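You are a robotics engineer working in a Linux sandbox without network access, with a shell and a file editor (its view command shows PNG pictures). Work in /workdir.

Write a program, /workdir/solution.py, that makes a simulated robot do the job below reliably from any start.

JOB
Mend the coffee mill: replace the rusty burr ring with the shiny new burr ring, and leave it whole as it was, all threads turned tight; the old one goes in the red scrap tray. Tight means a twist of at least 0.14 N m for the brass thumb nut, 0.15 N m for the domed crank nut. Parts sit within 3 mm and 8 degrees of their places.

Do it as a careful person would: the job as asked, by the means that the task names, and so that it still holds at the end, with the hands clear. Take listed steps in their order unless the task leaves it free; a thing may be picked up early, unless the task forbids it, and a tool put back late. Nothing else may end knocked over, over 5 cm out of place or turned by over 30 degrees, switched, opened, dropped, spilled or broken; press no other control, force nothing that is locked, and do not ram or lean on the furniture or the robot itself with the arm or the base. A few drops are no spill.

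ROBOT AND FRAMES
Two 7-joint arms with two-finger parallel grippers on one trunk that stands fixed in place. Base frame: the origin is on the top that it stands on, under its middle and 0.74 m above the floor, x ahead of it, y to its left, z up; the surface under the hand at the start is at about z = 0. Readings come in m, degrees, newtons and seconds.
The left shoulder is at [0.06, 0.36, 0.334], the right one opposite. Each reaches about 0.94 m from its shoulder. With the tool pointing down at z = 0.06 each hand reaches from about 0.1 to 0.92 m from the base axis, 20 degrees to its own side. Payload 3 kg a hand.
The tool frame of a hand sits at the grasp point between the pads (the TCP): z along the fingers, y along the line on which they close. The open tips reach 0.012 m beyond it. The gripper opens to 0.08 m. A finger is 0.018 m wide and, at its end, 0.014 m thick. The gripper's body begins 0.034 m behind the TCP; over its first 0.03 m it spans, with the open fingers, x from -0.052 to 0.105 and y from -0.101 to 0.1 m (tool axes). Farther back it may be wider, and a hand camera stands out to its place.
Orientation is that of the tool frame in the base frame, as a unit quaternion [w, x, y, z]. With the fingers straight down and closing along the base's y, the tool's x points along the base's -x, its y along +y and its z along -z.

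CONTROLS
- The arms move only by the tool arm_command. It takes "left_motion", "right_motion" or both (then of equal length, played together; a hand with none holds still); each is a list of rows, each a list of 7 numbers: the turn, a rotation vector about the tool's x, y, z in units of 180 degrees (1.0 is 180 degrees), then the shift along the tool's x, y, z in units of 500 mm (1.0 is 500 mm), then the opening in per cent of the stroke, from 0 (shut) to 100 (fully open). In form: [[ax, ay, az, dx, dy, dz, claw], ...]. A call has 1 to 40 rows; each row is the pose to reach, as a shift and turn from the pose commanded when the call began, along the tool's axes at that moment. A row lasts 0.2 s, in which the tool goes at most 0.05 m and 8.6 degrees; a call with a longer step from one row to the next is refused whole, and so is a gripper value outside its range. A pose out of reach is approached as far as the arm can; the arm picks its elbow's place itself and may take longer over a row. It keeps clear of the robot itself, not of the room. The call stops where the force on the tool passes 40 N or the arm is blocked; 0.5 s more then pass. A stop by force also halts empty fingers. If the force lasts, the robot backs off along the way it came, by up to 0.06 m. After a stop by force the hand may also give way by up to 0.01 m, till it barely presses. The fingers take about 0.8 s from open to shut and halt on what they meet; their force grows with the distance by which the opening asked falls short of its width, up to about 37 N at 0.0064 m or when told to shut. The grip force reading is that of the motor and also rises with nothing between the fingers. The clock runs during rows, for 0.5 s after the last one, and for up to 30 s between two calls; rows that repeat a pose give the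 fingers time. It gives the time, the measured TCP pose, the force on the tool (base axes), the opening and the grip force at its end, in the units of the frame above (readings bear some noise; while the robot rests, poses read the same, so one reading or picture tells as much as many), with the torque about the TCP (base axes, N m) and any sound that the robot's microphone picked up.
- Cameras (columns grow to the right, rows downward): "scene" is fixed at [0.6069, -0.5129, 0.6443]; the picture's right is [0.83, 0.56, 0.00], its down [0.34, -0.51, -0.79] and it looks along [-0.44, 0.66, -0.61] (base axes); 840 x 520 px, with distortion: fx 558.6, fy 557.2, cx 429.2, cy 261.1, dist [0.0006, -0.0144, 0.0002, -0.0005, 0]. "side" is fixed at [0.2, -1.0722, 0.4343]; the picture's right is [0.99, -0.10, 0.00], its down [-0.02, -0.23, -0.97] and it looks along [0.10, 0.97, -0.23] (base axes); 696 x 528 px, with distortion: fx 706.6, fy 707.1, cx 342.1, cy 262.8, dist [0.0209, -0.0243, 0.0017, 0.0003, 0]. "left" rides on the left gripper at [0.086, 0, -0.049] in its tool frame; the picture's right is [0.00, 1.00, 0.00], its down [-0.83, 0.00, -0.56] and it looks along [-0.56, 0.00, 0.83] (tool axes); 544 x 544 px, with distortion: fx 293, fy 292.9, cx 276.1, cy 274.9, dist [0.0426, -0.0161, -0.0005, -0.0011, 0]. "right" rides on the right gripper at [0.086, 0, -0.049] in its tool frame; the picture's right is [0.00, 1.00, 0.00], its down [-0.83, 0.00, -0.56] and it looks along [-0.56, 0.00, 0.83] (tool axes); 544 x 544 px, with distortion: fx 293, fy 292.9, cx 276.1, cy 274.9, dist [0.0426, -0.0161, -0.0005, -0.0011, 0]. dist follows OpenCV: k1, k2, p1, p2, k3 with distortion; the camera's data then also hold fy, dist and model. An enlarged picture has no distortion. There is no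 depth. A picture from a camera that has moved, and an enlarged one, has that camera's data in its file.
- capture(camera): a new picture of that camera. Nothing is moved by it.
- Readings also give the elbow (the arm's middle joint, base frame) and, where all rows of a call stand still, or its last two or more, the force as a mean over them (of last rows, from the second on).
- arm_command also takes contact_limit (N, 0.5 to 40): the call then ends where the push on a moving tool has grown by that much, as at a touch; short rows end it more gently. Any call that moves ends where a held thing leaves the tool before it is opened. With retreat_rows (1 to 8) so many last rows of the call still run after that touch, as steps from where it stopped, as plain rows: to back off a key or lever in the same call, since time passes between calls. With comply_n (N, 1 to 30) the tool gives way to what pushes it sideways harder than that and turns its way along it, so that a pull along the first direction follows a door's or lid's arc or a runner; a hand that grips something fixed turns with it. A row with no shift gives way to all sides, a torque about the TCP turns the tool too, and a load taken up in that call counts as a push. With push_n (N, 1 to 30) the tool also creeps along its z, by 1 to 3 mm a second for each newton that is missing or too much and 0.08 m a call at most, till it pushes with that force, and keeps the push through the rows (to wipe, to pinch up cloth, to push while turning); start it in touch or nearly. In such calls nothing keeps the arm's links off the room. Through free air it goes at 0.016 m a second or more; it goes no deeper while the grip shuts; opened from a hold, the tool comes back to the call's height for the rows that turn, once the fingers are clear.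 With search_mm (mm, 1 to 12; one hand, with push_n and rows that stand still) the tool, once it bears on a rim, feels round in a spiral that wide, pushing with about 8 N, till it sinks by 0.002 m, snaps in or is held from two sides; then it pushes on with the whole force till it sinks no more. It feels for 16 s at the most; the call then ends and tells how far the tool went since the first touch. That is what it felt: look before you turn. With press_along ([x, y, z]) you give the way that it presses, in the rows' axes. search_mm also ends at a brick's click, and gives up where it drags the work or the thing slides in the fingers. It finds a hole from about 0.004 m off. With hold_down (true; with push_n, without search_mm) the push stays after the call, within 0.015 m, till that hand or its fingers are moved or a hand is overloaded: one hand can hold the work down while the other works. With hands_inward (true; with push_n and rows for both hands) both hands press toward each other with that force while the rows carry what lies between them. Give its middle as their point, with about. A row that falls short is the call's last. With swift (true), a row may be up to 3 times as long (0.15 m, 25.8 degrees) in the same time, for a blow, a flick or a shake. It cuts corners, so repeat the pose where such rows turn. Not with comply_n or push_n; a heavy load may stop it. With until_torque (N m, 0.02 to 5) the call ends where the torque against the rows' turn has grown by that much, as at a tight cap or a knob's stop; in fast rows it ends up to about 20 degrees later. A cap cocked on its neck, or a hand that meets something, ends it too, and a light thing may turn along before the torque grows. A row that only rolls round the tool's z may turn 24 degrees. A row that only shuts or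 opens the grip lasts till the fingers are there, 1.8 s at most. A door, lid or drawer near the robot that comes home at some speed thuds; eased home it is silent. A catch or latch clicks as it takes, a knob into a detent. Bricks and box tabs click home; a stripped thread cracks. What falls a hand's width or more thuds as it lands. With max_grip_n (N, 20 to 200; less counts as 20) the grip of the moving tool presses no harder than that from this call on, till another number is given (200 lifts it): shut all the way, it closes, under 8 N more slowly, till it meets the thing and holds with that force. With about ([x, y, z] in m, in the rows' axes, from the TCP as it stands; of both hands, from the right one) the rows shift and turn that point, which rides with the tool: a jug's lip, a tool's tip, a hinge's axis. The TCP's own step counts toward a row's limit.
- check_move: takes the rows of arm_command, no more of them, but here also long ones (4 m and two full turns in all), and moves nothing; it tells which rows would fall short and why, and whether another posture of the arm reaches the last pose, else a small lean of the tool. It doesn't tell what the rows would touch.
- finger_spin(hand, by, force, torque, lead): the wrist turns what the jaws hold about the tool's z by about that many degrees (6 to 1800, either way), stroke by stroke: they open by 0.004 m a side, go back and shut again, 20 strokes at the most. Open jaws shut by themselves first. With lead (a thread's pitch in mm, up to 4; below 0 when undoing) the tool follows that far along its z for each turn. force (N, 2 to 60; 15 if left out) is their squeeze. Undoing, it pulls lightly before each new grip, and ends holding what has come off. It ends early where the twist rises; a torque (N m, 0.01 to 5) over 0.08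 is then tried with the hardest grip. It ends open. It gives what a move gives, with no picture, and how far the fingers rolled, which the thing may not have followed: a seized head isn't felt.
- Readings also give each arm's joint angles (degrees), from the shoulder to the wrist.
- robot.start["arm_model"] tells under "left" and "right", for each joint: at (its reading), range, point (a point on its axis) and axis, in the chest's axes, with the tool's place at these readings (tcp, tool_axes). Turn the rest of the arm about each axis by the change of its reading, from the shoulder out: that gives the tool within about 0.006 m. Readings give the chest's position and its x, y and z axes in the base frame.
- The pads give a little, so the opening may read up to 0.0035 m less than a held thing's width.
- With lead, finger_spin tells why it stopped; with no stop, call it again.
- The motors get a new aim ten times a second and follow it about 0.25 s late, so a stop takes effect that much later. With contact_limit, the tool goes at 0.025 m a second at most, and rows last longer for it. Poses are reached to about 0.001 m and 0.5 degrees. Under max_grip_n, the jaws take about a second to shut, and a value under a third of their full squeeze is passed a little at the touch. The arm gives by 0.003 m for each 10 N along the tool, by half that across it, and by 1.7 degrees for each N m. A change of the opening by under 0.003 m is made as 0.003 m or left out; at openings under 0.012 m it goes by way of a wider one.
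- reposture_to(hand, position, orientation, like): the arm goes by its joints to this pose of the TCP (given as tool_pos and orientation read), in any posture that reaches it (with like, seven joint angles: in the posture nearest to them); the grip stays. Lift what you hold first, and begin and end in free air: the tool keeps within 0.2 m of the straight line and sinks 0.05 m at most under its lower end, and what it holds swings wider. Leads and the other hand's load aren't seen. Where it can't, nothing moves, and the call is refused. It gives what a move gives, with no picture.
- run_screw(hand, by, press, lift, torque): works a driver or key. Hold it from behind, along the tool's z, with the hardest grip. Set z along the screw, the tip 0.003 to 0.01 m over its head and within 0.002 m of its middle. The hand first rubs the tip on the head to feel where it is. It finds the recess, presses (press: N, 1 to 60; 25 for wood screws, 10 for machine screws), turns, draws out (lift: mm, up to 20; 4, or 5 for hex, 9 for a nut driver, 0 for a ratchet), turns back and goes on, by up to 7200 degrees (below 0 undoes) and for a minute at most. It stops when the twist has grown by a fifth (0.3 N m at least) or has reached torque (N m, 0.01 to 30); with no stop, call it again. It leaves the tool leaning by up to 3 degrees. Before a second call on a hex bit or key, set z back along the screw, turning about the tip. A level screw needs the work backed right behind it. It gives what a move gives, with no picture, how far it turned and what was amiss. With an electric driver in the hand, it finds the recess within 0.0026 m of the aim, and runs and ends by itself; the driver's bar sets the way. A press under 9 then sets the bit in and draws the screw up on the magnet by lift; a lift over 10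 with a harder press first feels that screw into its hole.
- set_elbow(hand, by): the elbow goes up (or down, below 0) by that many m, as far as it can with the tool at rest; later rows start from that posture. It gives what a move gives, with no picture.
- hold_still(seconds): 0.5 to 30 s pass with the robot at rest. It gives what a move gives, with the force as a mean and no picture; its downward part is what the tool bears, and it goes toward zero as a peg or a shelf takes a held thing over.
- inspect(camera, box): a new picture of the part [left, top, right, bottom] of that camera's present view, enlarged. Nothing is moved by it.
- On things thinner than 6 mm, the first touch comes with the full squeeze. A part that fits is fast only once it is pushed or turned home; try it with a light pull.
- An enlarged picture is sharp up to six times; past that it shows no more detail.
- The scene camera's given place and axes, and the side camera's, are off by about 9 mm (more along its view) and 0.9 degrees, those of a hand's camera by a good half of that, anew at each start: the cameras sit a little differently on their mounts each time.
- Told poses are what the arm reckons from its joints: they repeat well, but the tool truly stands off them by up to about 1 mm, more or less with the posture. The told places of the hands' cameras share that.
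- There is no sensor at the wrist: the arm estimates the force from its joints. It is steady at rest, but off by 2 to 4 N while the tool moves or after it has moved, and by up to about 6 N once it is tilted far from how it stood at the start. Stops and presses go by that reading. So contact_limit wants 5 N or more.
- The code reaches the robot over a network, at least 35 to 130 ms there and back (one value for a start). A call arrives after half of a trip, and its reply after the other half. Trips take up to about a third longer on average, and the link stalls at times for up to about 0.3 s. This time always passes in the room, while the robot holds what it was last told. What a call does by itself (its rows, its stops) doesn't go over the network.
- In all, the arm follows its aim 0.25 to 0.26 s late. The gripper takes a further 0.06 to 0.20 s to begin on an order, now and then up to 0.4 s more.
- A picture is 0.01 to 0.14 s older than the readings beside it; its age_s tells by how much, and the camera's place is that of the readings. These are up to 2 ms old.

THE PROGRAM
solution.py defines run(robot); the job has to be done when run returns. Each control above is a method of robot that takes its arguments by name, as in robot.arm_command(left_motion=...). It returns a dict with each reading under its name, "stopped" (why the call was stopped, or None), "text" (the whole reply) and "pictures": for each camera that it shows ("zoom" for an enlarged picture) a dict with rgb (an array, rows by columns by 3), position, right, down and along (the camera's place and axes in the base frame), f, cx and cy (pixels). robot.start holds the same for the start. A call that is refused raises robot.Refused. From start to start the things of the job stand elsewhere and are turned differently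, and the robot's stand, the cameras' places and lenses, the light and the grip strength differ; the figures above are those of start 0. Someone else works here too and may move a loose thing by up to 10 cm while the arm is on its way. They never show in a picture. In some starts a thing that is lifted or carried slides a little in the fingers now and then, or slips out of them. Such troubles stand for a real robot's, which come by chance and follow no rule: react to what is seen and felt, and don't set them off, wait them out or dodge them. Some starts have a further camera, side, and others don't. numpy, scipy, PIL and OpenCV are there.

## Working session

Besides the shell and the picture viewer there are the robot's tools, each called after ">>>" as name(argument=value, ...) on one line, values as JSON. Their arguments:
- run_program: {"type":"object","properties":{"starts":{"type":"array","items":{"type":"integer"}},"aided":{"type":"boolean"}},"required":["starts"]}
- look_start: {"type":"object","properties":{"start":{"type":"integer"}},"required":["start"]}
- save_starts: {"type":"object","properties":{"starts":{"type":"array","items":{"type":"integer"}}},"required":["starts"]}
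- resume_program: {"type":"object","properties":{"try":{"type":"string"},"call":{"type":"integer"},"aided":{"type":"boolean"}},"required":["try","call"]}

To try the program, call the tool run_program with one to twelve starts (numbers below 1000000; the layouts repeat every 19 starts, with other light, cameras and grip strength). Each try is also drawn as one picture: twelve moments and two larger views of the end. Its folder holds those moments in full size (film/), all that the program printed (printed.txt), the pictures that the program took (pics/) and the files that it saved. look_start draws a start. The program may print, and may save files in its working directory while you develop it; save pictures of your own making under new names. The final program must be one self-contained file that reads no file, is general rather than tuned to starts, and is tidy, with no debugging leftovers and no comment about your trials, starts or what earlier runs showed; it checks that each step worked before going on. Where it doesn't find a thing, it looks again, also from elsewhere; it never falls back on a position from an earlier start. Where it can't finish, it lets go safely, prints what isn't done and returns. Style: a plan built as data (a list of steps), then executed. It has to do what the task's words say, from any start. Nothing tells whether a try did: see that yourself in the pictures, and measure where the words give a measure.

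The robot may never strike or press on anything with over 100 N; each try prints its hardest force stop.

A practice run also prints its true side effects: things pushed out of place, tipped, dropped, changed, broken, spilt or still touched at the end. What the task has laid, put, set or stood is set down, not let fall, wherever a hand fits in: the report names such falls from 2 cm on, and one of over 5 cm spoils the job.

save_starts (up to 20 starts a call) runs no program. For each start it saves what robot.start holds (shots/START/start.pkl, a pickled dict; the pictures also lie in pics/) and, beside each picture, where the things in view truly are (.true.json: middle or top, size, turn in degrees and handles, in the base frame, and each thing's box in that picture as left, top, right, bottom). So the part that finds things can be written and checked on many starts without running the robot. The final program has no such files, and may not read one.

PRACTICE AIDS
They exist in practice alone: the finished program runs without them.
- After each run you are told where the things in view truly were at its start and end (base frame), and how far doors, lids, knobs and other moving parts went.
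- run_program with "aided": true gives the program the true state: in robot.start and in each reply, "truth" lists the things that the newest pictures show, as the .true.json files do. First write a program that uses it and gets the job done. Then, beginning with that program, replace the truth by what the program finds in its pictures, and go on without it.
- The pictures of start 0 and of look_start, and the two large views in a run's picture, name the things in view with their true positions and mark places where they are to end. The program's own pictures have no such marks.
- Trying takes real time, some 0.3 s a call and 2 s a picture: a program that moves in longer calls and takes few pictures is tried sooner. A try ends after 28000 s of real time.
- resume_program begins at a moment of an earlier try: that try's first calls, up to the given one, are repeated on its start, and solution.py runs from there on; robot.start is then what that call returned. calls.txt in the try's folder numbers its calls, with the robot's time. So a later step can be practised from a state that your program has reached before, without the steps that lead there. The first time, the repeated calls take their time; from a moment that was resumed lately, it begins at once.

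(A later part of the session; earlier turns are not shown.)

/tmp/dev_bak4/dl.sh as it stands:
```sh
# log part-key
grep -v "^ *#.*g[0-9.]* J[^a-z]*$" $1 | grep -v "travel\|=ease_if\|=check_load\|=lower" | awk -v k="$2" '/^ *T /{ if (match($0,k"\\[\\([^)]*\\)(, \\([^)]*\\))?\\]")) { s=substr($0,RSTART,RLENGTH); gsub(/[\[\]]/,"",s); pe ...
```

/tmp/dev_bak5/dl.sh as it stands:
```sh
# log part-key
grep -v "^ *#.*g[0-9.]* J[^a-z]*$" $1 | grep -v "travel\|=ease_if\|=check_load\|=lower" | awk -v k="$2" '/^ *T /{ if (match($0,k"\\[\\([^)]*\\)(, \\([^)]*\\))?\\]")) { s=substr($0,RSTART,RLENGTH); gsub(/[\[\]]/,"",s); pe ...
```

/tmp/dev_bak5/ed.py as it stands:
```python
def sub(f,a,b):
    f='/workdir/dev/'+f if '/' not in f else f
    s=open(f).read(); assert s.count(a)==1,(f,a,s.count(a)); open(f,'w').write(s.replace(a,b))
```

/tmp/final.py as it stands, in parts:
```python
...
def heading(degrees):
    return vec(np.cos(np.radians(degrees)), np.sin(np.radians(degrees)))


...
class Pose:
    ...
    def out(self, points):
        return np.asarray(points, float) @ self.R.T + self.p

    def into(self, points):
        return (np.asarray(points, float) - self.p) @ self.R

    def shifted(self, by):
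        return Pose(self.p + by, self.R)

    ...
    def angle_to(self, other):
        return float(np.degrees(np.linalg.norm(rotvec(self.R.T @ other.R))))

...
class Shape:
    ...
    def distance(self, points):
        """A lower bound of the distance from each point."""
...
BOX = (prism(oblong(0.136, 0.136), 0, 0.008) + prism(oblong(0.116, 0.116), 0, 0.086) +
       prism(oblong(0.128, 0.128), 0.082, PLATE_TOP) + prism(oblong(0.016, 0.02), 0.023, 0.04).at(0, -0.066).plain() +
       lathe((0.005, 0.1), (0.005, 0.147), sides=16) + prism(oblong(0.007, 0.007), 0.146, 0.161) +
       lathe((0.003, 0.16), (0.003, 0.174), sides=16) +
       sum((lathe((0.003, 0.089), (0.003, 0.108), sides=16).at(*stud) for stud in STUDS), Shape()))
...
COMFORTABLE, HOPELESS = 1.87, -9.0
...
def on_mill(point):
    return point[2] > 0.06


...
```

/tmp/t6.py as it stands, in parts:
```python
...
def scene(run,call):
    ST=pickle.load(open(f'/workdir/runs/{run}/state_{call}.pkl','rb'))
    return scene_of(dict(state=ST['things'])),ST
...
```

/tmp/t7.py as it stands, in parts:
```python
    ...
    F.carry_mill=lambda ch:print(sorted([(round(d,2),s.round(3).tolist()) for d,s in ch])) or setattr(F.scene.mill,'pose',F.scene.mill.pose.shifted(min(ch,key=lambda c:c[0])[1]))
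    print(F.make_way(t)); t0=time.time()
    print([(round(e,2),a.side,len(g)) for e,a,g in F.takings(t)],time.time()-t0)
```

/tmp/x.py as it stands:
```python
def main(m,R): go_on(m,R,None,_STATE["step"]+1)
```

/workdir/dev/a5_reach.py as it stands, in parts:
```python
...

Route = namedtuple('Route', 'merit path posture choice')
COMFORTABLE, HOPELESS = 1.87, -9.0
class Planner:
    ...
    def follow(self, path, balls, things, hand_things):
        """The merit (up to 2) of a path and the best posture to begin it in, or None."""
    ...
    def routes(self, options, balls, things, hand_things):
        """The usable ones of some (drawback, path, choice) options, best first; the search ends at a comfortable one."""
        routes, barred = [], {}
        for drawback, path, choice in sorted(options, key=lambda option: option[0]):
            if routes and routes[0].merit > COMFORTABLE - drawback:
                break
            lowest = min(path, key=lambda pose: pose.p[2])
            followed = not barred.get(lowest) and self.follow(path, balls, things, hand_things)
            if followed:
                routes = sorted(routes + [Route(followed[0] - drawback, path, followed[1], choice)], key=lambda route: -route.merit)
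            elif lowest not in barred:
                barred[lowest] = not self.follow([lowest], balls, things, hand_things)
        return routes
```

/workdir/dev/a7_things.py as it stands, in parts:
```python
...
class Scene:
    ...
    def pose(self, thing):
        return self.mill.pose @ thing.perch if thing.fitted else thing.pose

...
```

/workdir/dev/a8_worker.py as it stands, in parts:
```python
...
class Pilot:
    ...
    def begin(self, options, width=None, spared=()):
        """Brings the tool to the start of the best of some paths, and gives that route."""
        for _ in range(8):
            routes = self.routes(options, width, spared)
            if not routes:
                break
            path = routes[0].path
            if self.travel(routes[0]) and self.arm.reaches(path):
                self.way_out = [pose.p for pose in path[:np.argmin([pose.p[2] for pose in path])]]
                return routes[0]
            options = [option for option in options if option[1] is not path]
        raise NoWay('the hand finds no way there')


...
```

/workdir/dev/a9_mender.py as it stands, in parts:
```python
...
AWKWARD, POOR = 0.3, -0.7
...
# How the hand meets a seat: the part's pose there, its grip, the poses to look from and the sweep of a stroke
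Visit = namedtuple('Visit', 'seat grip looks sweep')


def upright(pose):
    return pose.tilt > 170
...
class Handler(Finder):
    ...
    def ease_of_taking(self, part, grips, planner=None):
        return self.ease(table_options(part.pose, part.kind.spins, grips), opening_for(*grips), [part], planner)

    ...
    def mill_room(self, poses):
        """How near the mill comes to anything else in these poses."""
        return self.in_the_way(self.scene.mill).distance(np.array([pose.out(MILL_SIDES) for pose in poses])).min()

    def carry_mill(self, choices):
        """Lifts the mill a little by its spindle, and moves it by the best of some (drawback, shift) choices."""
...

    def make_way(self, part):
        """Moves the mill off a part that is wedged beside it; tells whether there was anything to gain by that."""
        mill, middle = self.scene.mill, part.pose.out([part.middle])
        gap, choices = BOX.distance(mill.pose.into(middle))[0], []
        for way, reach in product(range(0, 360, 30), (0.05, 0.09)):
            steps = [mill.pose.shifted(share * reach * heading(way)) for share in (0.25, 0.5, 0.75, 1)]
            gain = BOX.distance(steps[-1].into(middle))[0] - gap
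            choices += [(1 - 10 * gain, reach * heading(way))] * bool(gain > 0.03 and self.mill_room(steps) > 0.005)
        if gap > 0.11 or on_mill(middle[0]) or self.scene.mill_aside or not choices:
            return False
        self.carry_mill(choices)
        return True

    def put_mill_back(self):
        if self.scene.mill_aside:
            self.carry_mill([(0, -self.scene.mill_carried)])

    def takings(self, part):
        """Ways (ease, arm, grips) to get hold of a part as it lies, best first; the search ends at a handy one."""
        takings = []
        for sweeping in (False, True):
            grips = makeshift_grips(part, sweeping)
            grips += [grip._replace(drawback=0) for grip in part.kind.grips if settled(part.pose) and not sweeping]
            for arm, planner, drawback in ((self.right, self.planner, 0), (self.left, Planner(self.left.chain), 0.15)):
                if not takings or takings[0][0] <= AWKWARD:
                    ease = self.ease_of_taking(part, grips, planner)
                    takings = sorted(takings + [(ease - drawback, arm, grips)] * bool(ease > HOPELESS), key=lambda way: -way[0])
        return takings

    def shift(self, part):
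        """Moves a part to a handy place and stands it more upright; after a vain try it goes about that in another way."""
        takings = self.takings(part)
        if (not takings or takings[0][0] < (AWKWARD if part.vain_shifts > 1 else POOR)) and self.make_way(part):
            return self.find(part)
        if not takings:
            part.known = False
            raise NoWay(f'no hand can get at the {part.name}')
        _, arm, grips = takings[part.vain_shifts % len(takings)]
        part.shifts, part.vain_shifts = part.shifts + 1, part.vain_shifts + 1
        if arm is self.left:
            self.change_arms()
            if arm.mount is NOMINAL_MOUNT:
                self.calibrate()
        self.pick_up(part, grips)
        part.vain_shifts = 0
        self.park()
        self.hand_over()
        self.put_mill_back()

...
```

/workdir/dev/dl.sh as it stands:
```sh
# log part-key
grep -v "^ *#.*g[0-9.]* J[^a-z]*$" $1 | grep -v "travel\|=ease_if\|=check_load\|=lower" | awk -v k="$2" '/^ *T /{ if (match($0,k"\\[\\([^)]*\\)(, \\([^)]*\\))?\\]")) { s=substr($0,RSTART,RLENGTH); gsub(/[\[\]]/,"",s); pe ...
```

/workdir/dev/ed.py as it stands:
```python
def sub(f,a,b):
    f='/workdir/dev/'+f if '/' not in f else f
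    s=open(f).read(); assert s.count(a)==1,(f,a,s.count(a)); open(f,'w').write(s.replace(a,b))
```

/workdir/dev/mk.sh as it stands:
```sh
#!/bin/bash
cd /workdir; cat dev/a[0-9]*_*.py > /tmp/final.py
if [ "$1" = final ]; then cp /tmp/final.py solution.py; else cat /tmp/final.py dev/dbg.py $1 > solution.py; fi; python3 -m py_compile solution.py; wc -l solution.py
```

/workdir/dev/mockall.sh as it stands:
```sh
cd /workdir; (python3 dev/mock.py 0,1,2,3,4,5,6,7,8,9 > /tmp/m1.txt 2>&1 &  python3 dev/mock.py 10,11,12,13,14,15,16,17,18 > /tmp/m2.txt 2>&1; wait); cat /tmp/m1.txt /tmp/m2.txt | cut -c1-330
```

```bash
cd /workdir; grep -v "=ease_if" runs/061_start80/log.txt | sed -E 's/ J\[[^]]*\]//; s/np.float64//' | cut -c1-200 | sed -n 1,140p
```

```text
STEP refit new burr ring call 0 t0
  =ease_of_taking new burr ring 3 grips -9.00 0
  shift new burr ring 
  =ease_of_taking new burr ring 147 grips -9.00 1
  =ease_of_taking new burr ring 147 grips -9.00 1
  =ease_of_taking new burr ring 288 grips -9.00 1
  =ease_of_taking new burr ring 288 grips -9.00 1
  carry_mill  
  travel  merit 1.66 to (0.2053,0.0204,0.2600|148.7,180.0) end (0.2503,0.0984,0.2600|148.7,180.0) q[ 71. -19.  -2. 150.  -1.  48. 101.]
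    #1 t672.8 Rrep0 p[0.2051, 0.0197, 0.2598] F[1.9, -1.9, 0.6] Tz-0.19 w0.0589 g0.1  
        T box[([0.205, 0.02, 0.087], -76.0, 0)] new[([0.096, -0.035, 0.011], -57.0, 0)] hopper[([0.473, -0.44, 0.028], 30.0, 0)] crank[([0.473, -0.259, 0.019], 60.0, 0)] thumb[([0.352, 0.1, 0.008], -9
    #2 t673.7 Rarm1 p[0.2054, 0.0197, 0.2599] F[2.0, -1.9, 0.6] Tz-0.19 w0.0589 g0.1  
    #4 t674.9 Rarm2 p[0.2054, 0.0197, 0.2599] F[2.0, -1.8, 0.8] Tz-0.2 w0.0589 g0.1  
  =best_match coffee mill (0.2043,0.0201,0.0000|-76.5,0.0) ([5], 0.86) was (0.2053,0.0204,0.0000|-76.3,0.0)
    #6 t676.6 Rarm1 p[0.2046, 0.0192, 0.2598] F[1.0, -1.7, 0.4] Tz-0.17 w0.0227 g0.1  
    #7 t677.4 Rarm1 p[0.2047, 0.0195, 0.235] F[0.2, -1.2, -0.2] Tz-0.29 w0.0227 g0.0  
    #8 t680.9 Rarm13 p[0.2043, 0.0197, 0.1749] F[0.1, -2.4, -1.3] Tz-0.16 w0.0227 g0.1  
    #9 t682.1 Rarm1 p[0.2044, 0.0199, 0.175] F[0.9, -1.0, -0.9] Tz-0.08 w0.0054 g39.9  
    #10 t683.5 Rarm4 p[0.204, 0.0194, 0.1775] F[-0.7, -1.9, -14.8] Tz-0.17 w0.0054 g40.2  
        T box[([0.204, 0.02, 0.09], -76.0, 0)]
    #11 t687.8 Rarm18 p[0.2493, 0.0978, 0.1819] F[2.3, -2.5, -14.7] Tz-0.1 w0.0054 g40.2  
        T box[([0.249, 0.098, 0.094], -76.0, 0)]
    #12 t689.4 Rarm5 p[0.2492, 0.0971, 0.1749] F[0.9, -1.0, -12.1] Tz-0.02 w0.0054 g39.8  
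        T box[([0.249, 0.097, 0.087], -76.0, 0)]
    #13 t690.5 Rarm1 p[0.249, 0.0978, 0.1751] F[1.3, -0.9, -0.3] Tz0.07 w0.0234 g0.0  
  find coffee mill 
  travel  merit 1.97 to (0.3083,0.1075,0.4600|-170.0,158.0) end (0.3083,0.1075,0.4600|-170.0,158.0) q[57.  4. -1. 94. 16. 98. 46.]
    #14 t691.7 Rarm3 p[0.2497, 0.0974, 0.2596] F[2.5, -0.2, -1.8] Tz-0.14 w0.0234 g0.2  
    #15 t693.8 Rrep0 p[0.3088, 0.1069, 0.4603] F[1.0, -1.2, -0.5] Tz-0.26 w0.0234 g0.0  
    #16 t694.7 Rarm1 p[0.3087, 0.107, 0.4601] F[0.9, -1.2, -0.3] Tz-0.26 w0.0234 g0.0  
    #18 t696.2 Rarm1 p[0.3087, 0.107, 0.46] F[0.7, -1.0, -0.3] Tz-0.25 w0.0797 g0.0  
  =best_match coffee mill (0.2488,0.0962,0.0000|-76.6,0.0) ([19], 0.88) was (0.2492,0.0971,0.0000|-76.5,0.0)
  find new burr ring 
  travel  merit 1.96 to (0.1531,-0.0239,0.4600|-170.0,158.0) end (0.1531,-0.0239,0.4600|-170.0,158.0) q[ 66. -31.  -2. 129.  17.  94.  54.]
    #20 t699.2 Rrep0 p[0.1533, -0.0231, 0.4599] F[1.0, -0.7, 0.7] Tz-0.01 w0.0797 g0.1  
    #21 t700.0 Rarm1 p[0.1534, -0.0235, 0.46] F[0.8, -0.6, -0.1] Tz0.08 w0.0797 g0.0  
    #23 t701.0 Rarm1 p[0.1534, -0.0235, 0.46] F[0.7, -0.5, -0.2] Tz0.07 w0.0797 g0.0  
  =best_match new burr ring (0.0953,-0.0360,0.0000|122.8,0.0) ([24], 0.76) was (0.0941,-0.0343,0.0000|123.7,0.0)
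  shift new burr ring 
  =ease_of_taking new burr ring 147 grips -9.00 1
  =ease_of_taking new burr ring 147 grips -0.65 1
  =ease_of_taking new burr ring 288 grips -0.40 1
  =ease_of_taking new burr ring 288 grips 0.71 1
  change_arms  
    #25 t710.0 Rrep0 p[0.5303, -0.36, 0.5356] F[0.5, -1.5, -0.6] Tz-0.11 w0.0797 g0.0  
    #26 t714.0 Rrep0 p[-0.2005, -0.9879, 0.5764] F[1.3, -0.2, 0.3] Tz-0.17 w0.0797 g0.1  
    #27 t718.1 Lrep0 p[0.5295, 0.3604, 0.5362] F[0.3, 0.4, -0.1] Tz-0.12 w0.08 g0.1  
  calibrate  
  travel  merit 1.78 to (0.2488,0.0962,0.2900|95.6,180.0) end (0.2488,0.0962,0.2900|-124.4,180.0) q[ 54. -38.   0. 161.   0.  58. -30.]
    #28 t720.7 Lrep0 p[0.2484, 0.0962, 0.2899] F[0.6, -0.8, 0.3] Tz-0.16 w0.08 g0.1  
    #29 t721.5 Larm1 p[0.2487, 0.0962, 0.2898] F[0.4, -0.6, 0.2] Tz-0.16 w0.08 g0.1  
    #31 t722.7 Larm2 p[0.2487, 0.0962, 0.2898] F[0.5, -0.6, 0.2] Tz-0.15 w0.08 g0.2  
    #33 t724.3 Larm4 p[0.2483, 0.096, 0.2903] F[-0.5, 0.5, -0.9] Tz0.04 w0.08 g0.1  
    #35 t726.0 Larm4 p[0.2488, 0.0963, 0.2895] F[0.9, -0.1, -0.3] Tz-0.1 w0.08 g0.0  
  =calibrate  (0.2488,0.0962,0.0000|-76.6,0.0) [ 1.   3.6 -9.8][ 1.5 -0.2 -0.2] ([32, 34, 36], 0.79)
  pick_up new burr ring 
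  travel  merit 0.71 to (0.1088,-0.0274,0.2600|122.8,138.0) end (0.1088,-0.0274,0.2600|122.8,138.0) q[ 77.   3.  -1. 125.  13.  92.  15.]
    #37 t730.0 Lrep0 p[0.1086, -0.0275, 0.26] F[-2.4, 1.0, 1.7] Tz0.04 w0.08 g0.0  
    #38 t730.9 Larm1 p[0.1087, -0.0273, 0.26] F[-2.6, 1.5, 2.0] Tz0.07 w0.08 g0.0  
    #40 t731.9 Larm1 p[0.1087, -0.0273, 0.26] F[-2.6, 1.4, 2.0] Tz0.06 w0.08 g0.1  
    #41 t733.8 Larm6 p[0.109, -0.0273, 0.077] F[-1.6, 2.3, 0.6] Tz0.1 w0.08 g0.0  
  =best_match new burr ring (0.0977,-0.0366,0.0000|123.3,0.0) ([42], 0.48) was (0.0953,-0.0360,0.0000|122.8,0.0)
  =best_match new burr ring (0.0977,-0.0366,0.0000|123.3,0.0) ([42], 0.48) was (0.0953,-0.0360,0.0000|122.8,0.0)
  =locate new burr ring at [ 0.095 -0.036  0.011] (0.0977,-0.0366,0.0000|123.3,0.0) mid [ 0.0977 -0.0366  0.011 ] ([42], (0.35)) 2s
    #43 t737.9 Larm1 p[0.1112, -0.0277, 0.0771] F[-2.2, 3.0, 0.3] Tz0.12 w0.08 g0.1  
    #44 t738.7 Larm1 p[0.1112, -0.0276, 0.077] F[-2.3, 3.0, 0.3] Tz0.12 w0.08 g0.0  
    #45 t742.0 Larm13 p[0.1109, -0.0283, 0.017] F[-0.8, 1.3, 0.2] Tz0.13 w0.08 g0.1  
    #46 t743.4 Larm1 p[0.1108, -0.0284, 0.0171] F[-1.2, 1.4, 0.4] Tz0.11 w0.0358 g40.4  
        T new[([0.109, -0.026, 0.011], -57.0, 0)]
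  =check_load  new burr ring fresh inside [ 0.2 16.   0.3][0. 0. 0.] seen [-1.5 16.2  0.8][0.  0.7 0. ] ([47], 0.74)
    #48 t745.5 Larm3 p[0.1115, -0.0277, 0.0472] F[-1.3, 0.8, -1.6] Tz0.1 w0.0358 g39.1  
        T new[([0.11, -0.025, 0.041], -57.0, 0)]
  park  
  travel  merit 1.96 to (0.3282,-0.0803,0.2600|120.0,138.0) end (0.3282,-0.0803,0.0201|120.0,138.0) q[ 61.  26.  -2.  93.  -0. 104.  -2.]
    #49 t746.6 Larm1 p[0.1113, -0.0274, 0.0771] F[-1.9, 1.7, -0.1] Tz-0.06 w0.0358 g40.0  
        T new[([0.109, -0.025, 0.071], -57.0, 0)]
    #50 t748.2 Larm5 p[0.1109, -0.0274, 0.2607] F[-2.0, 1.4, -0.6] Tz-0.09 w0.0358 g39.9  
        T new[([0.109, -0.025, 0.255], -57.0, 0)]
    #51 t750.0 Lrep0 p[0.3287, -0.0799, 0.2602] F[-2.8, 1.2, 0.7] Tz-0.12 w0.0358 g39.7  
        T new[([0.327, -0.078, 0.254], -60.0, 0)]
    #52 t750.8 Larm1 p[0.3282, -0.0798, 0.2602] F[-2.5, 1.5, 0.8] Tz-0.1 w0.0358 g40.2  
        T new[([0.327, -0.077, 0.254], -60.0, 0)]
  =check_load  new burr ring  inside [-0.6 16.   1.2][ 0.  0. -0.] seen [-2.2 16.1  1.8][ 0.3  0.5 -0.4] ([54], 0.62)
    #55 t753.3 Larm5 p[0.3283, -0.0801, 0.0778] F[-2.2, 2.2, -1.1] Tz0.02 w0.0358 g39.7  
        T new[([0.327, -0.078, 0.072], -60.0, 0)]
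    #56 t755.7 Larm9 p[0.3286, -0.0806, 0.0364] F[-1.2, 3.4, 0.3] Tz0.11 w0.0358 g40.0  
        T new[([0.327, -0.078, 0.03], -60.0, 0)]
    #57 t758.8 Larm12 p[0.3281, -0.0798, 0.0183] F[-2.1, 1.7, -0.8] Tz0.13 w0.0358 g40.0  
        T new[([0.327, -0.077, 0.012], -60.0, 0)]
  =lower  err [-0.1  0.5 -1. ] F[-2.1  1.7 -0.8] new burr ring
    #58 t759.8 Larm1 p[0.3282, -0.0798, 0.0184] F[-2.1, 1.6, 0.3] Tz0.12 w0.0499 g0.1  
        T new[([0.327, -0.077, 0.011], -60.0, 0)]
  find new burr ring 
  hunt new burr ring 
  travel  merit 1.99 to (0.3879,-0.1834,0.2600|-60.0,180.0) end (0.4319,-0.0195,0.2600|30.0,180.0) q[  57.   19.    2.  104.   -1.   57. -181.]
    #59 t761.2 Larm2 p[0.3277, -0.0801, 0.0772] F[-1.5, 0.8, -0.3] Tz-0.03 w0.0499 g0.1  
    #60 t762.8 Larm5 p[0.3278, -0.08, 0.2602] F[-2.5, 2.0, 0.6] Tz0.1 w0.0499 g0.1  
    #61 t767.9 Lrep0 p[0.3884, -0.1836, 0.2598] F[-0.7, 0.0, -0.7] Tz-0.1 w0.0499 g0.0  
    #62 t768.9 Larm1 p[0.3881, -0.1837, 0.26] F[-0.6, 0.2, -0.8] Tz-0.1 w0.0499 g0.0  
    #64 t770.2 Larm1 p[0.3881, -0.1837, 0.26] F[-0.7, 0.1, -1.0] Tz-0.1 w0.08 g0.1  
    #65 t771.3 Larm2 p[0.3881, -0.1837, 0.26] F[-0.6, 0.2, -0.9] Tz-0.1 w0.08 g0.2  
    #67 t774.7 Larm13 p[0.4321, -0.0198, 0.2599] F[-0.2, -0.9, -0.5] Tz0.03 w0.08 g0.0  
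  =locate new burr ring at [ 0.328 -0.08   0.   ] (0.3268,-0.0777,0.0000|117.7,0.0) mid [ 0.3268 -0.0777  0.011 ] ([66, 68], (0.41)) 8s
  change_arms  
    #69 t783.9 Larm4 p[0.4315, -0.0189, 0.4003] F[0.1, 0.0, -1.0] Tz-0.07 w0.08 g0.1  
    #70 t787.2 Lrep0 p[0.5292, 0.3604, 0.536] F[0.5, -0.2, -1.1] Tz-0.09 w0.08 g0.1  
    #71 t791.5 Lrep0 p[-0.3368, 0.9134, 0.5755] F[-0.5, 0.7, -1.1] Tz-0.04 w0.08 g0.0  
    #72 t796.2 Rrep0 p[0.5296, -0.3602, 0.5361] F[0.7, -1.6, -1.1] Tz-0.05 w0.0797 g0.0  
  carry_mill  
  travel  merit 1.98 to (0.2488,0.0962,0.2600|148.4,180.0) end (0.2039,0.0192,0.2600|148.4,180.0) q[ 71.  -4.  -3. 135.  -0.  49.  99.]
    #73 t799.6 Rrep0 p[0.2486, 0.0958, 0.2597] F[-0.7, -2.3, -1.7] Tz-0.15 w0.0797 g0.1  
    #74 t800.4 Rarm1 p[0.249, 0.0957, 0.26] F[-0.6, -2.7, -1.6] Tz-0.16 w0.0797 g0.1  
    #76 t801.5 Rarm2 p[0.249, 0.0957, 0.2599] F[-0.6, -2.3, -1.8] Tz-0.16 w0.0797 g0.1  
  =best_match coffee mill (0.2486,0.0970,0.0000|-76.6,0.0) ([77], 0.83) was (0.2488,0.0962,0.0000|-76.6,0.0)
    #78 t803.3 Rarm1 p[0.248, 0.097, 0.2598] F[-0.5, -3.3, -0.8] Tz-0.06 w0.0224 g0.1  
    #79 t804.2 Rarm1 p[0.2484, 0.0966, 0.2351] F[0.5, -2.1, -0.7] Tz-0.12 w0.0224 g0.1  
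    #80 t807.4 Rarm13 p[0.2485, 0.0965, 0.1745] F[0.3, -2.0, -1.4] Tz0.1 w0.0224 g0.1  
    #81 t808.6 Rarm1 p[0.2488, 0.0975, 0.1746] F[2.2, 0.6, -0.3] Tz0.04 w0.0054 g39.6  
    #82 t810.1 Rarm4 p[0.2481, 0.0956, 0.1774] F[1.2, -2.1, -13.9] Tz-0.14 w0.0054 g39.9  
        T box[([0.249, 0.096, 0.09], -76.0, 0)]
    #83 t814.3 Rarm18 p[0.2031, 0.0199, 0.182] F[-0.1, -0.4, -13.8] Tz0.01 w0.0054 g39.9  
        T box[([0.204, 0.02, 0.094], -76.0, 0)]
    #84 t816.0 Rarm5 p[0.2032, 0.0196, 0.175] F[0.0, -1.7, -13.9] Tz0.01 w0.0054 g39.4  
        T box[([0.204, 0.02, 0.087], -76.0, 0)]
    #85 t817.0 Rarm1 p[0.2032, 0.0198, 0.1753] F[1.1, -1.7, 0.8] Tz0.0 w0.0234 g0.1  
        T box[([0.203, 0.02, 0.087], -76.0, 0)]
  find coffee mill 
  travel  merit 1.97 to (0.2623,0.0300,0.4600|-170.0,158.0) end (0.2623,0.0300,0.4600|-170.0,158.0) q[ 55. -12.  -0. 112.  15.  96.  45.]
    #86 t818.3 Rarm3 p[0.2036, 0.0196, 0.2597] F[0.1, -2.8, -0.2] Tz-0.09 w0.0234 g0.1  
    #87 t820.4 Rrep0 p[0.2629, 0.0292, 0.4604] F[1.3, -1.8, -1.4] Tz-0.04 w0.0234 g0.1  
    #88 t821.3 Rarm1 p[0.2628, 0.0294, 0.4601] F[0.9, -1.9, -1.5] Tz-0.04 w0.0234 g0.1  
    #90 t822.8 Rarm1 p[0.2628, 0.0294, 0.46] F[1.4, -1.8, -1.5] Tz-0.04 w0.08 g0.1  
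  =best_match coffee mill (0.2030,0.0186,0.0000|-76.6,0.0) ([91], 0.88) was (0.2032,0.0196,0.0000|-76.6,0.0)
  =ease_of_taking new burr ring 3 grips 1.76 0
  pick_up new burr ring 
  travel  merit 1.76 to (0.3296,-0.0830,0.2600|117.7,135.0) end (0.3296,-0.0830,0.2600|117.7,135.0) q[ 29. -20.   0. 156.  56.  59.  55.]
    #92 t826.1 Rrep0 p[0.3292, -0.0824, 0.2595] F[2.7, -1.3, 1.3] Tz0.29 w0.08 g0.0  
    #93 t827.0 Rarm1 p[0.3292, -0.0824, 0.2596] F[2.7, -1.1, 1.2] Tz0.3 w0.08 g0.1  
    #95 t828.4 Rarm1 p[0.3293, -0.0825, 0.2596] F[2.5, -1.4, 1.4] Tz0.29 w0.0541 g0.0  
    #96 t830.2 Rarm6 p[0.3292, -0.0831, 0.084] F[1.9, -1.5, 0.9] Tz0.16 w0.0541 g0.0  
```

```bash
cd /workdir; echo 'def main(m,R): go_on(m,R)' > /tmp/x.py; python3 dev/res.py 060_start79 510 /tmp/x.py
```

```text
2124 solution.py
```

>>> resume_program(try="060_start79", call=510, aided=true)

```text
start 79: the program ran to its end; ended at 1445 s after 186 calls; force stops 0; side effects: none; picture: runs/062_start79/film.png
truly, at the start (base frame, m): coffee mill box middle [0.275, 0.17, 0.087], turned -64.0 degrees; grounds drawer middle [0.26, 0.163, 0.031], turned -64.0 degrees; shiny new burr ring middle [0.262, -0.001, 0.011], turned 11.0 degrees; copper hopper middle [0.275, 0.17, 0.118], turned -19.0 degrees; mill crank middle [0.292, 0.134, 0.166], turned -64.0 degrees; brass thumb nut middle [0.339, 0.148, 0.103], turned -64.0 degrees; brass thumb nut middle [0.211, 0.192, 0.103], turned -64.0 degrees; domed crank nut middle [0.275, 0.17, 0.171], turned -64.0 degrees; rusty burr ring middle [0.275, 0.17, 0.093], turned -64.0 degrees; scrap top [0.176, -0.197, 0.004], turned -63.0 degrees; leaflet middle [0.49, 0.045, 0.133], turned -92.0 degrees
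truly, at the end (base frame, m): coffee mill box middle [0.275, 0.171, 0.087], turned -65.0 degrees; grounds drawer middle [0.262, 0.166, 0.031], turned -65.0 degrees; shiny new burr ring middle [0.275, 0.171, 0.093], turned 116.0 degrees; copper hopper middle [0.276, 0.172, 0.118], turned -20.0 degrees; mill crank middle [0.293, 0.135, 0.165], turned -65.0 degrees; brass thumb nut middle [0.339, 0.148, 0.103], turned -144.0 degrees; brass thumb nut middle [0.212, 0.195, 0.103], turned -118.0 degrees; domed crank nut middle [0.275, 0.171, 0.17], turned 115.0 degrees; rusty burr ring middle [0.175, -0.196, 0.015], turned 60.0 degrees; scrap top [0.176, -0.197, 0.004], turned -63.0 degrees
screw on the domed nut: the domed nut is not where it was
The mill is mended.
```

```bash
cd /workdir; bash dev/dl.sh runs/062_start79/log.txt dome 190 | head -40; grep "travel" runs/062_start79/log.txt | head -8 | cut -c1-170
```

```text
STEP refit domed nut call 0 t0
  =ease_of_taking domed nut 1 grips -9.00 0
  shift domed nut 
  =ease_of_taking domed nut 145 grips -9.00 1
  =ease_of_taking domed nut 145 grips -9.00 1
  =ease_of_taking domed nut 288 grips 0.45 1
  pick_up domed nut 
  CHECK right hand would fall short: row 3 (row 3: the arm would meet the robot's body; short by 0.038 m and 0.0 degrees; another posture of the arm reaches the last pose)
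      T dome(0.075, 0.038, 0.01, 95.0, 0)
  =best_match domed nut (0.0756,0.0379,0.0000|-1.4,0.0) ([9], 0.8) was (0.0757,0.0368,0.0000|-1.4,0.0)
  park  
  find domed nut 
  hunt domed nut 
      T dome(0.243, -0.068, 0.01, 96.0, 0)
  =locate domed nut at [ 0.244 -0.068  0.   ] (0.2436,-0.0687,0.0000|0.0,0.0) mid [ 0.2436 -0.0687  0.01  ] ([33, 35], (0.56)) 13s
  =ease_of_taking domed nut 1 grips 1.49 0
  pick_up domed nut 
      T dome(0.315, -0.033, 0.01, 96.0, 0)
  =best_match domed nut (0.2439,-0.0696,0.0000|0.0,0.0) ([41, 43], 0.01) was (0.2436,-0.0687,0.0000|0.0,0.0)
  =best_match domed nut (0.2413,-0.0772,0.0000|6.0,0.0) ([41, 43], 0.01) was (0.2436,-0.0687,0.0000|0.0,0.0)
  =locate domed nut at [ 0.244 -0.069  0.01 ] (0.2462,-0.0834,0.0000|0.0,0.0) mid [ 0.2462 -0.0834  0.01  ] ([41, 43], (0.01)) 7s
PRINT screw on the domed nut: the domed nut is not where it was
  recover  
  find scrap tray 
  =best_match scrap tray (0.1752,-0.1958,0.0000|-62.8,0.0) ([51], 0.82) was (0.1749,-0.1961,0.0000|-62.9,0.0)
  find rusty burr ring 
  =best_match rusty burr ring (0.1742,-0.1948,0.0040|60.0,0.0) ([56], 0.71) was (0.1750,-0.1952,0.0040|60.2,0.0)
STEP refit domed nut call 56 t1201.6
  find domed nut 
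  hunt domed nut 
  =locate domed nut at [ 0.244 -0.069  0.   ] (0.3153,-0.0327,0.0000|-2.4,0.0) mid [ 0.3153 -0.0327  0.01  ] ([62, 64], (0.6)) 13s
  =ease_of_taking domed nut 1 grips 1.97 0
  pick_up domed nut 
  =best_match domed nut (0.3144,-0.0329,0.0000|-2.4,0.0) ([70, 72], 0.69) was (0.3153,-0.0327,0.0000|-2.4,0.0)
  insert domed nut 
      T dome(0.276, 0.171, 0.257, -163.0, 0)
  =best_match coffee mill (0.2754,0.1709,0.0000|-65.0,0.0) ([85, 87], 0.59) was (0.2756,0.1710,0.0000|-64.8,0.0)
  screw_down domed nut 
    #104 t1342.9 Rfin0 p[0.275, 0.1713, 0.1745] F[-0.8, 1.4, 0.3] Tz0.18 w0.0357 g0.0 the twist at the wrist rose to the torque asked for fingers rolled: 1.0 | strokes: 2 | stopped: the twis
  =resists  0.195 True
  travel  merit 0.45 to (0.0979,0.0422,0.2600|-91.4,138.0) end (0.0979,0.0422,0.2600|-91.4,138.0) q[ 86.   7.  -1. 120.  -2.  95.  -2.]
  travel  merit 0.34 to (0.0764,0.0596,0.2600|-166.4,138.0) end (0.0764,0.0596,0.2600|-166.4,138.0) q[ 71.  -4.   2. 136.  37.  76.  41.]
  travel  merit 1.74 to (0.2499,-0.0664,0.2600|-165.0,138.0) end (0.2499,-0.0664,0.0189|-165.0,138.0) q[ 45.  -6.   1. 137.  20.  87.  23.]
  travel  merit 1.99 to (0.3479,-0.1280,0.2600|-30.0,180.0) end (0.3039,0.0359,0.2600|60.0,180.0) q[  40.  -26.   -1.  156.   -1.   49. -111.]
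  travel  merit 1.49 to (0.2436,-0.0687,0.2600|-60.0,180.0) end (0.2436,-0.0687,0.2600|-120.0,180.0) q[ 58. -31.   0. 161.   0.  51. -62.]
  travel  merit 1.98 to (0.2340,-0.1857,0.4600|-170.0,158.0) end (0.2340,-0.1857,0.4600|-170.0,158.0) q[ 38. -44.  -1. 137.   9. 106.  28.]
  travel  merit 1.98 to (0.2341,-0.1848,0.4600|-170.0,158.0) end (0.2341,-0.1848,0.4600|-170.0,158.0) q[ 38. -43.  -1. 137.   9. 106.  28.]
  travel  merit 1.99 to (0.3475,-0.1287,0.2600|-30.0,180.0) end (0.3036,0.0352,0.2600|60.0,180.0) q[  40.  -26.   -1.  157.   -1.   49. -111.]
```

```bash
cd /workdir; python3 - <<'EOF'
exec(open('/workdir/dev/ed.py').read())
f='dev/a5_reach.py'
sub(f,'''Route = namedtuple(''','''def lowest(path):
    return min(path, key=lambda pose: pose.p[2])


Route = namedtuple(''')
sub(f,'''            lowest = min(path, key=lambda pose: pose.p[2])
            followed = not barred.get(lowest) and self.follow(path, balls, things, hand_things)
''','''            low = lowest(path)
            followed = not barred.get(low) and self.follow(path, balls, things, hand_things)
''')
sub(f,'''            elif lowest not in barred:
                barred[lowest] = not self.follow([lowest], balls, things, hand_things)
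''','''            elif low not in barred:
                barred[low] = not self.follow([low], balls, things, hand_things)
''')
f='dev/a8_worker.py'
sub(f,'''path[:np.argmin([pose.p[2] for pose in path])]]''','''path[:path.index(lowest(path))]]''')
sub(f,'''            options = [option for option in options if option[1] is not path]
''','''            options = [(drawback + 0.2 * (lowest(other).angle_to(lowest(path)) < 10), other, choice)
                       for drawback, other, choice in options if other is not path]
''')
EOF
time bash dev/mockall.sh 2>&1 | cut -c1-200; bash dev/mk.sh
```

```text
0 sim 971s cpu 30s pics 115 swings 39 left 0 [(1.11, 'r fit new burr ring'), (1.13, 'r scrap rusty burr ring'), (1.72, 'r fit new burr ring')] (0.032, 0.046, 'take hopper') [(0, 1.96), (0, 1.96), (0, 
     HIGH [] 
     PARK [[0.33, -0.01], [0.41, 0.04], [0.34, 0.06], [0.26, 0.0], [0.48, -0.09]]
1 sim 970s cpu 33s pics 115 swings 39 left 0 [(1.13, 'r fit new burr ring'), (1.31, 'r scrap rusty burr ring'), (1.48, 'r fit new burr ring')] (0.032, 0.076, 'take hopper') [(0, 1.98), (0, 1.98), (0, 
     HIGH [] 
     PARK [[0.35, 0.03], [0.42, 0.07], [0.45, -0.02], [0.46, -0.09], [0.44, -0.3]]
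2 sim 930s cpu 15s pics 109 swings 36 left 0 [(1.09, 'r fit new burr ring'), (1.14, 'r scrap rusty burr ring'), (1.8, 'r fit crank')] (0.034, 0.132, 'take hopper') [(0, 1.96), (0, 1.96), (0, 1.96), (0
     HIGH [] 
     PARK [[0.41, -0.13], [0.18, 0.17], [0.22, 0.03], [0.26, 0.18], [0.44, -0.32]]
3 sim 934s cpu 19s pics 108 swings 36 left 0 [(0.97, 'r fit new burr ring'), (1.02, 'r scrap rusty burr ring'), (1.5, 'r fit crank')] (0.024, 0.024, 'find None') [(0, 1.85), (0, 1.85), (0, 1.85), (0, 
     HIGH [('take hopper', 0.38), ('fit hopper', 0.38), ('screw domed nut', 0.38)] 
     PARK [[0.1, 0.15], [0.3, -0.09], [0.16, 0.05], [0.33, -0.06], [0.47, -0.34]]
4 sim 1006s cpu 46s pics 118 swings 40 left 4 [(1.4, 'r scrap rusty burr ring'), (1.46, 'r fit crank'), (1.51, 'r fit new burr ring')] (0.033, 0.103, 'fit hopper') [(0, 1.96), (0, 1.96), (0, 1.96), (0
     HIGH [('take hopper', 0.32)] 
     PARK [[0.34, 0.17], [0.45, -0.28], [0.28, 0.21], [0.35, 0.1], [0.48, -0.43]]
5 sim 980s cpu 24s pics 115 swings 40 left 0 [(1.3, 'r fit new burr ring'), (1.3, 'r screw second thumb nut'), (1.43, 'r fit new burr ring')] (0.035, 0.067, 'fit hopper') [(0, 0.82), (-90, -9.0), (-75
     HIGH [('take hopper', 0.32)] 
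     PARK [[0.45, -0.01], [0.45, -0.35], [0.52, -0.02], [0.3, -0.08], [0.44, -0.15]]
6 sim 971s cpu 52s pics 114 swings 39 left 0 [(-1.22, 'r fit new burr ring'), (0.97, 'r fit new burr ring'), (1.2, 'r scrap rusty burr ring')] (0.025, 0.08, 'take hopper') [(0, 1.97), (0, 1.97), (0, 1
     HIGH [] 
     PARK [[0.39, -0.01], [0.41, -0.12], [0.47, -0.12], [0.28, 0.02], [0.47, -0.26]]
7 sim 928s cpu 15s pics 109 swings 36 left 0 [(0.86, 'r fit new burr ring'), (1.21, 'r scrap rusty burr ring'), (1.28, 'r fit new burr ring')] (0.025, 0.076, 'take crank') [(0, 1.95), (0, 1.95), (0, 1
     HIGH [] 
     PARK [[0.34, -0.03], [0.44, -0.4], [0.39, -0.07], [0.27, -0.04], [0.46, -0.19]]
8 sim 970s cpu 31s pics 114 swings 39 left 0 [(1.06, 'r fit new burr ring'), (1.21, 'r scrap rusty burr ring'), (1.79, 'r fit new burr ring')] (0.017, 0.017, 'fit new burr ring') [(0, 1.98), (0, 1.98)
     HIGH [] 
     PARK [[0.39, -0.06], [0.33, 0.32], [0.39, 0.0], [0.41, -0.2], [0.47, -0.33]]
9 sim 929s cpu 15s pics 109 swings 36 left 0 [(0.92, 'r fit new burr ring'), (1.23, 'r scrap rusty burr ring'), (1.49, 'r fit new burr ring')] (0.032, 0.032, 'fit new burr ring') [(0, 1.86), (0, 1.86)
     HIGH [] 
     PARK [[0.33, -0.02], [0.33, 0.24], [0.38, -0.08], [0.39, -0.02], [0.47, -0.39]]
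10 sim 980s cpu 38s pics 115 swings 40 left 0 [(1.11, 'r scrap rusty burr ring'), (1.37, 'r screw second thumb nut'), (1.56, 'r screw second thumb nut')] (0.03, 0.03, 'fit crank') [(0, 0.18), (-90, 1.
     HIGH [] 
     PARK [[0.34, 0.17], [0.45, -0.36], [0.41, -0.06], [0.28, 0.05], [0.33, -0.13]]
11 sim 937s cpu 24s pics 109 swings 36 left 0 [(0.55, 'r screw second thumb nut'), (0.82, 'r fit new burr ring'), (0.99, 'r scrap rusty burr ring')] (-0.001, -0.001, 'find None') [(0, 1.27), (0, 1.27)
     HIGH [('take hopper', 0.38)] 
     PARK [[0.33, -0.02], [0.5, -0.34], [0.3, 0.05], [0.26, 0.11], [0.42, -0.15]]
12 sim 986s cpu 30s pics 115 swings 40 left 0 [(0.74, 'r scrap rusty burr ring'), (1.29, 'r fit new burr ring'), (1.75, 'r fit crank')] (0.026, 0.026, 'take crank') [(0, -0.63), (-90, 1.87), (-75, 1.8
     HIGH [('take hopper', 0.32)] 
     PARK [[0.3, 0.06], [0.38, 0.27], [0.21, 0.0], [0.26, 0.03], [0.48, -0.43]]
13 sim 969s cpu 35s pics 114 swings 39 left 0 [(0.88, 'r fit new burr ring'), (1.27, 'r fit new burr ring'), (1.55, 'r scrap rusty burr ring')] (0.031, 0.061, 'take hopper') [(0, 1.86), (0, 1.86), (0,
     HIGH [] 
     PARK [[0.34, 0.02], [0.47, -0.48], [0.36, 0.09], [0.38, 0.15], [0.47, -0.28]]
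14 sim 1022s cpu 36s pics 116 swings 39 left 3 [(0.65, 'r screw second thumb nut'), (1.07, 'l fit new burr ring'), (1.17, 'r fit new burr ring')] (0.016, 0.016, 'fit new burr ring') [(0, 1.34), (0, 1.
     HIGH [] 
     PARK [[0.36, -0.01], [0.49, -0.26], [0.42, -0.04], [0.35, 0.22], [0.38, -0.19]]
15 sim 990s cpu 41s pics 115 swings 40 left 0 [(1.23, 'r scrap rusty burr ring'), (1.42, 'r fit new burr ring'), (1.43, 'r screw domed nut')] (0.02, 0.02, 'find None') [(0, -0.69), (-90, -1.5), (-75, 
     HIGH [('take hopper', 0.44)] 
     PARK [[0.4, -0.09], [0.4, -0.18], [0.33, -0.02], [0.3, 0.05], [0.47, -0.4]]
16 sim 930s cpu 19s pics 109 swings 36 left 0 [(1.16, 'r scrap rusty burr ring'), (1.3, 'r fit new burr ring'), (1.47, 'r fit new burr ring')] (0.03, 0.071, 'take hopper') [(0, 1.55), (0, 1.55), (0, 1
     HIGH [] 
     PARK [[0.34, -0.03], [0.39, -0.14], [0.38, 0.15], [0.27, -0.06], [0.48, -0.42]]
17 sim 972s cpu 36s pics 115 swings 39 left 0 [(1.04, 'r fit new burr ring'), (1.11, 'r scrap rusty burr ring'), (1.56, 'r take second thumb nut')] (0.018, 0.018, 'find None') [(0, 1.94), (0, 1.94), (
     HIGH [('screw first thumb nut', 0.32)] 
     PARK [[0.39, -0.08], [0.2, 0.04], [0.12, 0.12], [0.33, -0.13], [0.45, -0.21]]
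18 sim 970s cpu 26s pics 115 swings 39 left 0 [(1.13, 'r scrap rusty burr ring'), (1.22, 'r fit new burr ring'), (1.63, 'r fit new burr ring')] (0.026, 0.026, 'fit new burr ring') [(0, 1.97), (0, 1.97
     HIGH [] 
     PARK [[0.35, -0.03], [0.37, 0.21], [0.39, 0.03], [0.39, -0.09], [0.47, -0.4]]
2098 solution.py
real	4m47.502s
user	9m17.721s
sys	0m5.473s
```

```bash
cd /workdir; python3 dev/mock.py 6 v 2>&1 | grep "new burr" | cut -c1-170; grep -n "STEP refit new" -A25 runs/060_start82/log.txt | grep "ease\|travel\|shift\|CHECK" | cut -c1-200; sed -n 45,80p dev/mock.py
```

```text
       ease new burr ring 2 -2.15
       ease new burr ring 3 -1.95
       ease new burr ring 3 -1.36
       ease new burr ring 3 -1.22
       ease new burr ring 3 -1.79
     r fit new burr ring -1.22 [0.048 0.211 0.017] 123 [ 66. -15.   4. 152.  70.  36.  70.]
     r fit new burr ring 2.3 [ 0.431 -0.173  0.02 ] -30 [ 37. -21.  -0. 157. -63.  44. -66.]
     r fit new burr ring 1.76 [ 0.376 -0.28   0.26 ] -120 [ 42. -27.   0. 157.   0.  50.  72.]
       ease new burr ring 2 0.97
     r fit new burr ring 0.97 [ 0.433 -0.171  0.26 ] -60 [ 44.  -9.  -1. 144. -48.  68. -48.]
     r fit new burr ring 1.94 [0.271 0.178 0.106] -85 [ 74.  37.   0.  76. -16. 110. -20.]
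6 sim 971s cpu 58s pics 114 swings 39 left 0 [(-1.22, 'r fit new burr ring'), (0.97, 'r fit new burr ring'), (1.2, 'r scrap rusty burr ring')] (0.025, 0.08, 'take hopper'
369-  =ease_of_taking new burr ring 3 grips -2.39 0
370-  shift new burr ring 
371-  =ease_of_taking new burr ring 147 grips -2.23 0
372-  =ease_of_taking new burr ring 147 grips -1.30 1
380-  travel  merit 1.37 to (0.2723,0.1757,0.2900|109.1,180.0) end (0.2723,0.1757,0.2900|-110.9,180.0) q[ 41. -49.  -0. 167.  -0.  62. -30.]
388-  travel  merit -1.30 to (0.0545,0.2191,0.2600|93.8,135.0) end (0.0545,0.2191,0.2600|93.8,135.0) q[ 89. -38.   0. 165.   2.  98.   2.]
        return _travel(s,route)
    def swing(s,goal,j):
        if s is M.arm and M.load: highs.append((cur[0],round(float(max(goal.p[2],s.aim.p[2])),2)))
        if s is M.arm: rooms.append((round(float(M.planner.swing_room(s.joints,j,M.balls(),M.scene.bulk())),3),round(float(M.planner.swing_room(s.joints,j,M.balls(),Shape())),3),cur[0]))
        return _swing(s,goal,j)
    Mender.close_on=close_on; Mender.travel=travel; Arm.swing=swing
    Arm.resists=lambda s,t:True
    yaws=iter([0,-9,3,-3,0]*3); Mender.confirm=lambda s,p,l:(_confirm(s,p,l),standing(0*UP,next(yaws) if p.name=='crank' else 0))[1]
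    Mender.locate=lambda s,p,v,spot,r:Sighting(righted(p.pose),0.7,0.7)
    def turned(s,w):
        r=_turned(s,w); turns.append((w,round(float(r),2))); return r
    turns=[]; Mender.ease_if_turned=turned
    def eot(s,*a):
        r=_eot(s,*a)
        if verbose: print('       ease',a[0].name,len(a),round(float(r),2))
        return r
    Mender.ease_of_taking=eot
    M=Mender(R); cur=['']; t0=time.time()
    for words,action,name in PLAN:
        cur[0]=f'{words.split()[0]} {name}'
        try: M.get_ready(); action(M,*[M.scene.things[name]] if name else [])
        except Trouble as e: print('FAIL',n,cur[0],e); __import__('traceback').print_exc(); break
        if name and action is Mender.lay_aside: parks.append(M.scene.things[name].pose.p[:2].round(2).tolist())
        if action is Mender.survey: M.bare&=(PLAN_GRID[...,1]>{6:-0.42,11:-0.42,17:-0.42,5:-0.46}.get(n,-0.56))
    print(n,f'sim {R.t:.0f}s cpu {time.time()-t0:.0f}s pics {R.pics} swings {len(merits)} left {sum(m[1][0]=="l" for m in merits)}',sorted(merits)[:3],min(rooms),turns,'\n     HIGH',[h for h in highs if h[1]>0.27],'\n     PARK',parks,flush=True); return M
_eot=Mender.ease_of_taking; _confirm=Mender.confirm; _turned=Mender.ease_if_turned; _close=Mender.close_on; _travel=Mender.travel; _swing=Arm.swing
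if __name__=='__main__':
    for n in map(int,sys.argv[1].split(',')): trial(n,layout(n),len(sys.argv)>2)
```

```bash
cd /workdir; python3 - <<'EOF'
exec(open('/workdir/dev/ed.py').read())
f='dev/a9_mender.py'
s=open(f).read()
a=s.index("    def make_way(self, part):"); b=s.index("    def put_mill_back(self):")
s=s[:a]+'''    def make_way(self, part, ease):
        """Moves the mill off a part that is wedged beside it, if a hand then gets at it with more ease; tells whether it did."""
        mill, now, middle, choices = self.scene.mill, self.scene.mill.pose, part.pose.out([part.middle]), []
        if BOX.distance(now.into(middle))[0] > 0.11 or on_mill(middle[0]) or self.scene.mill_aside:
            return False
        shifts = [reach * heading(way) for way, reach in product(range(0, 360, 30), (0.05, 0.09))
                  if self.mill_room([now.shifted(step * heading(way)) for step in np.linspace(0.012, reach, 4)]) > 0.005]
        for shift in sorted(shifts, key=lambda shift: -BOX.distance(now.into(middle - shift))[0])[:4]:
            mill.pose = now.shifted(shift)
            choices += [(-taking.ease, shift) for taking in self.takings(part)[:1] if taking.ease > ease + 0.3]
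        mill.pose = now
        if choices:
            self.carry_mill(choices)
        return bool(choices)

'''+s[b:]
open(f,'w').write(s)
sub(f,'''        """Ways (ease, arm, grips) to get hold of a part as it lies, best first; the search ends at a handy one."""''',
'''        """Ways to get hold of a part as it lies, best first; the search ends at a handy one."""''')
sub(f,'''                if not takings or takings[0][0] <= AWKWARD:
                    ease = self.ease_of_taking(part, grips, planner)
                    takings = sorted(takings + [(ease - drawback, arm, grips)] * bool(ease > HOPELESS), key=lambda way: -way[0])
        return takings
''','''                if all(taking.ease <= AWKWARD for taking in takings):
                    takings.append(Taking(self.ease_of_taking(part, grips, planner) - drawback, arm, grips))
        return sorted((taking for taking in takings if taking.ease > HOPELESS), key=lambda taking: -taking.ease)
''')
sub(f,'''        if (not takings or takings[0][0] < (AWKWARD if part.vain_shifts > 1 else POOR)) and self.make_way(part):
''','''        ease = takings[0].ease if takings else HOPELESS
        if ease < (AWKWARD if part.vain_shifts > 1 else POOR) and self.make_way(part, ease):
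''')
sub(f,'''Visit = namedtuple('Visit', 'seat grip looks sweep')
''','''Visit = namedtuple('Visit', 'seat grip looks sweep')
# How well an arm gets at a loose part with some grips
Taking = namedtuple('Taking', 'ease arm grips')
''')
EOF
sed -i 's/print(F.make_way(t))/print(F.make_way(t,-9),time.time()-t0)/' /tmp/t7.py; python3 /tmp/t7.py; bash dev/mk.sh
```

```text
[(np.float64(0.45), 'right', 288)] 3.8274550437927246
False 3.8298182487487793
[(np.float64(0.45), 'right', 288)] 3.910897970199585
[] 3.980522632598877
[(np.float64(-0.27), [0.045, 0.078, 0.0]), (np.float64(0.86), [0.043, 0.025, 0.0]), (np.float64(0.86), [0.078, -0.045, 0.0])]
True 22.30726385116577
[(np.float64(0.27), 'left', 288), (np.float64(-0.43), 'right', 288)] 5.519336700439453
2102 solution.py
```

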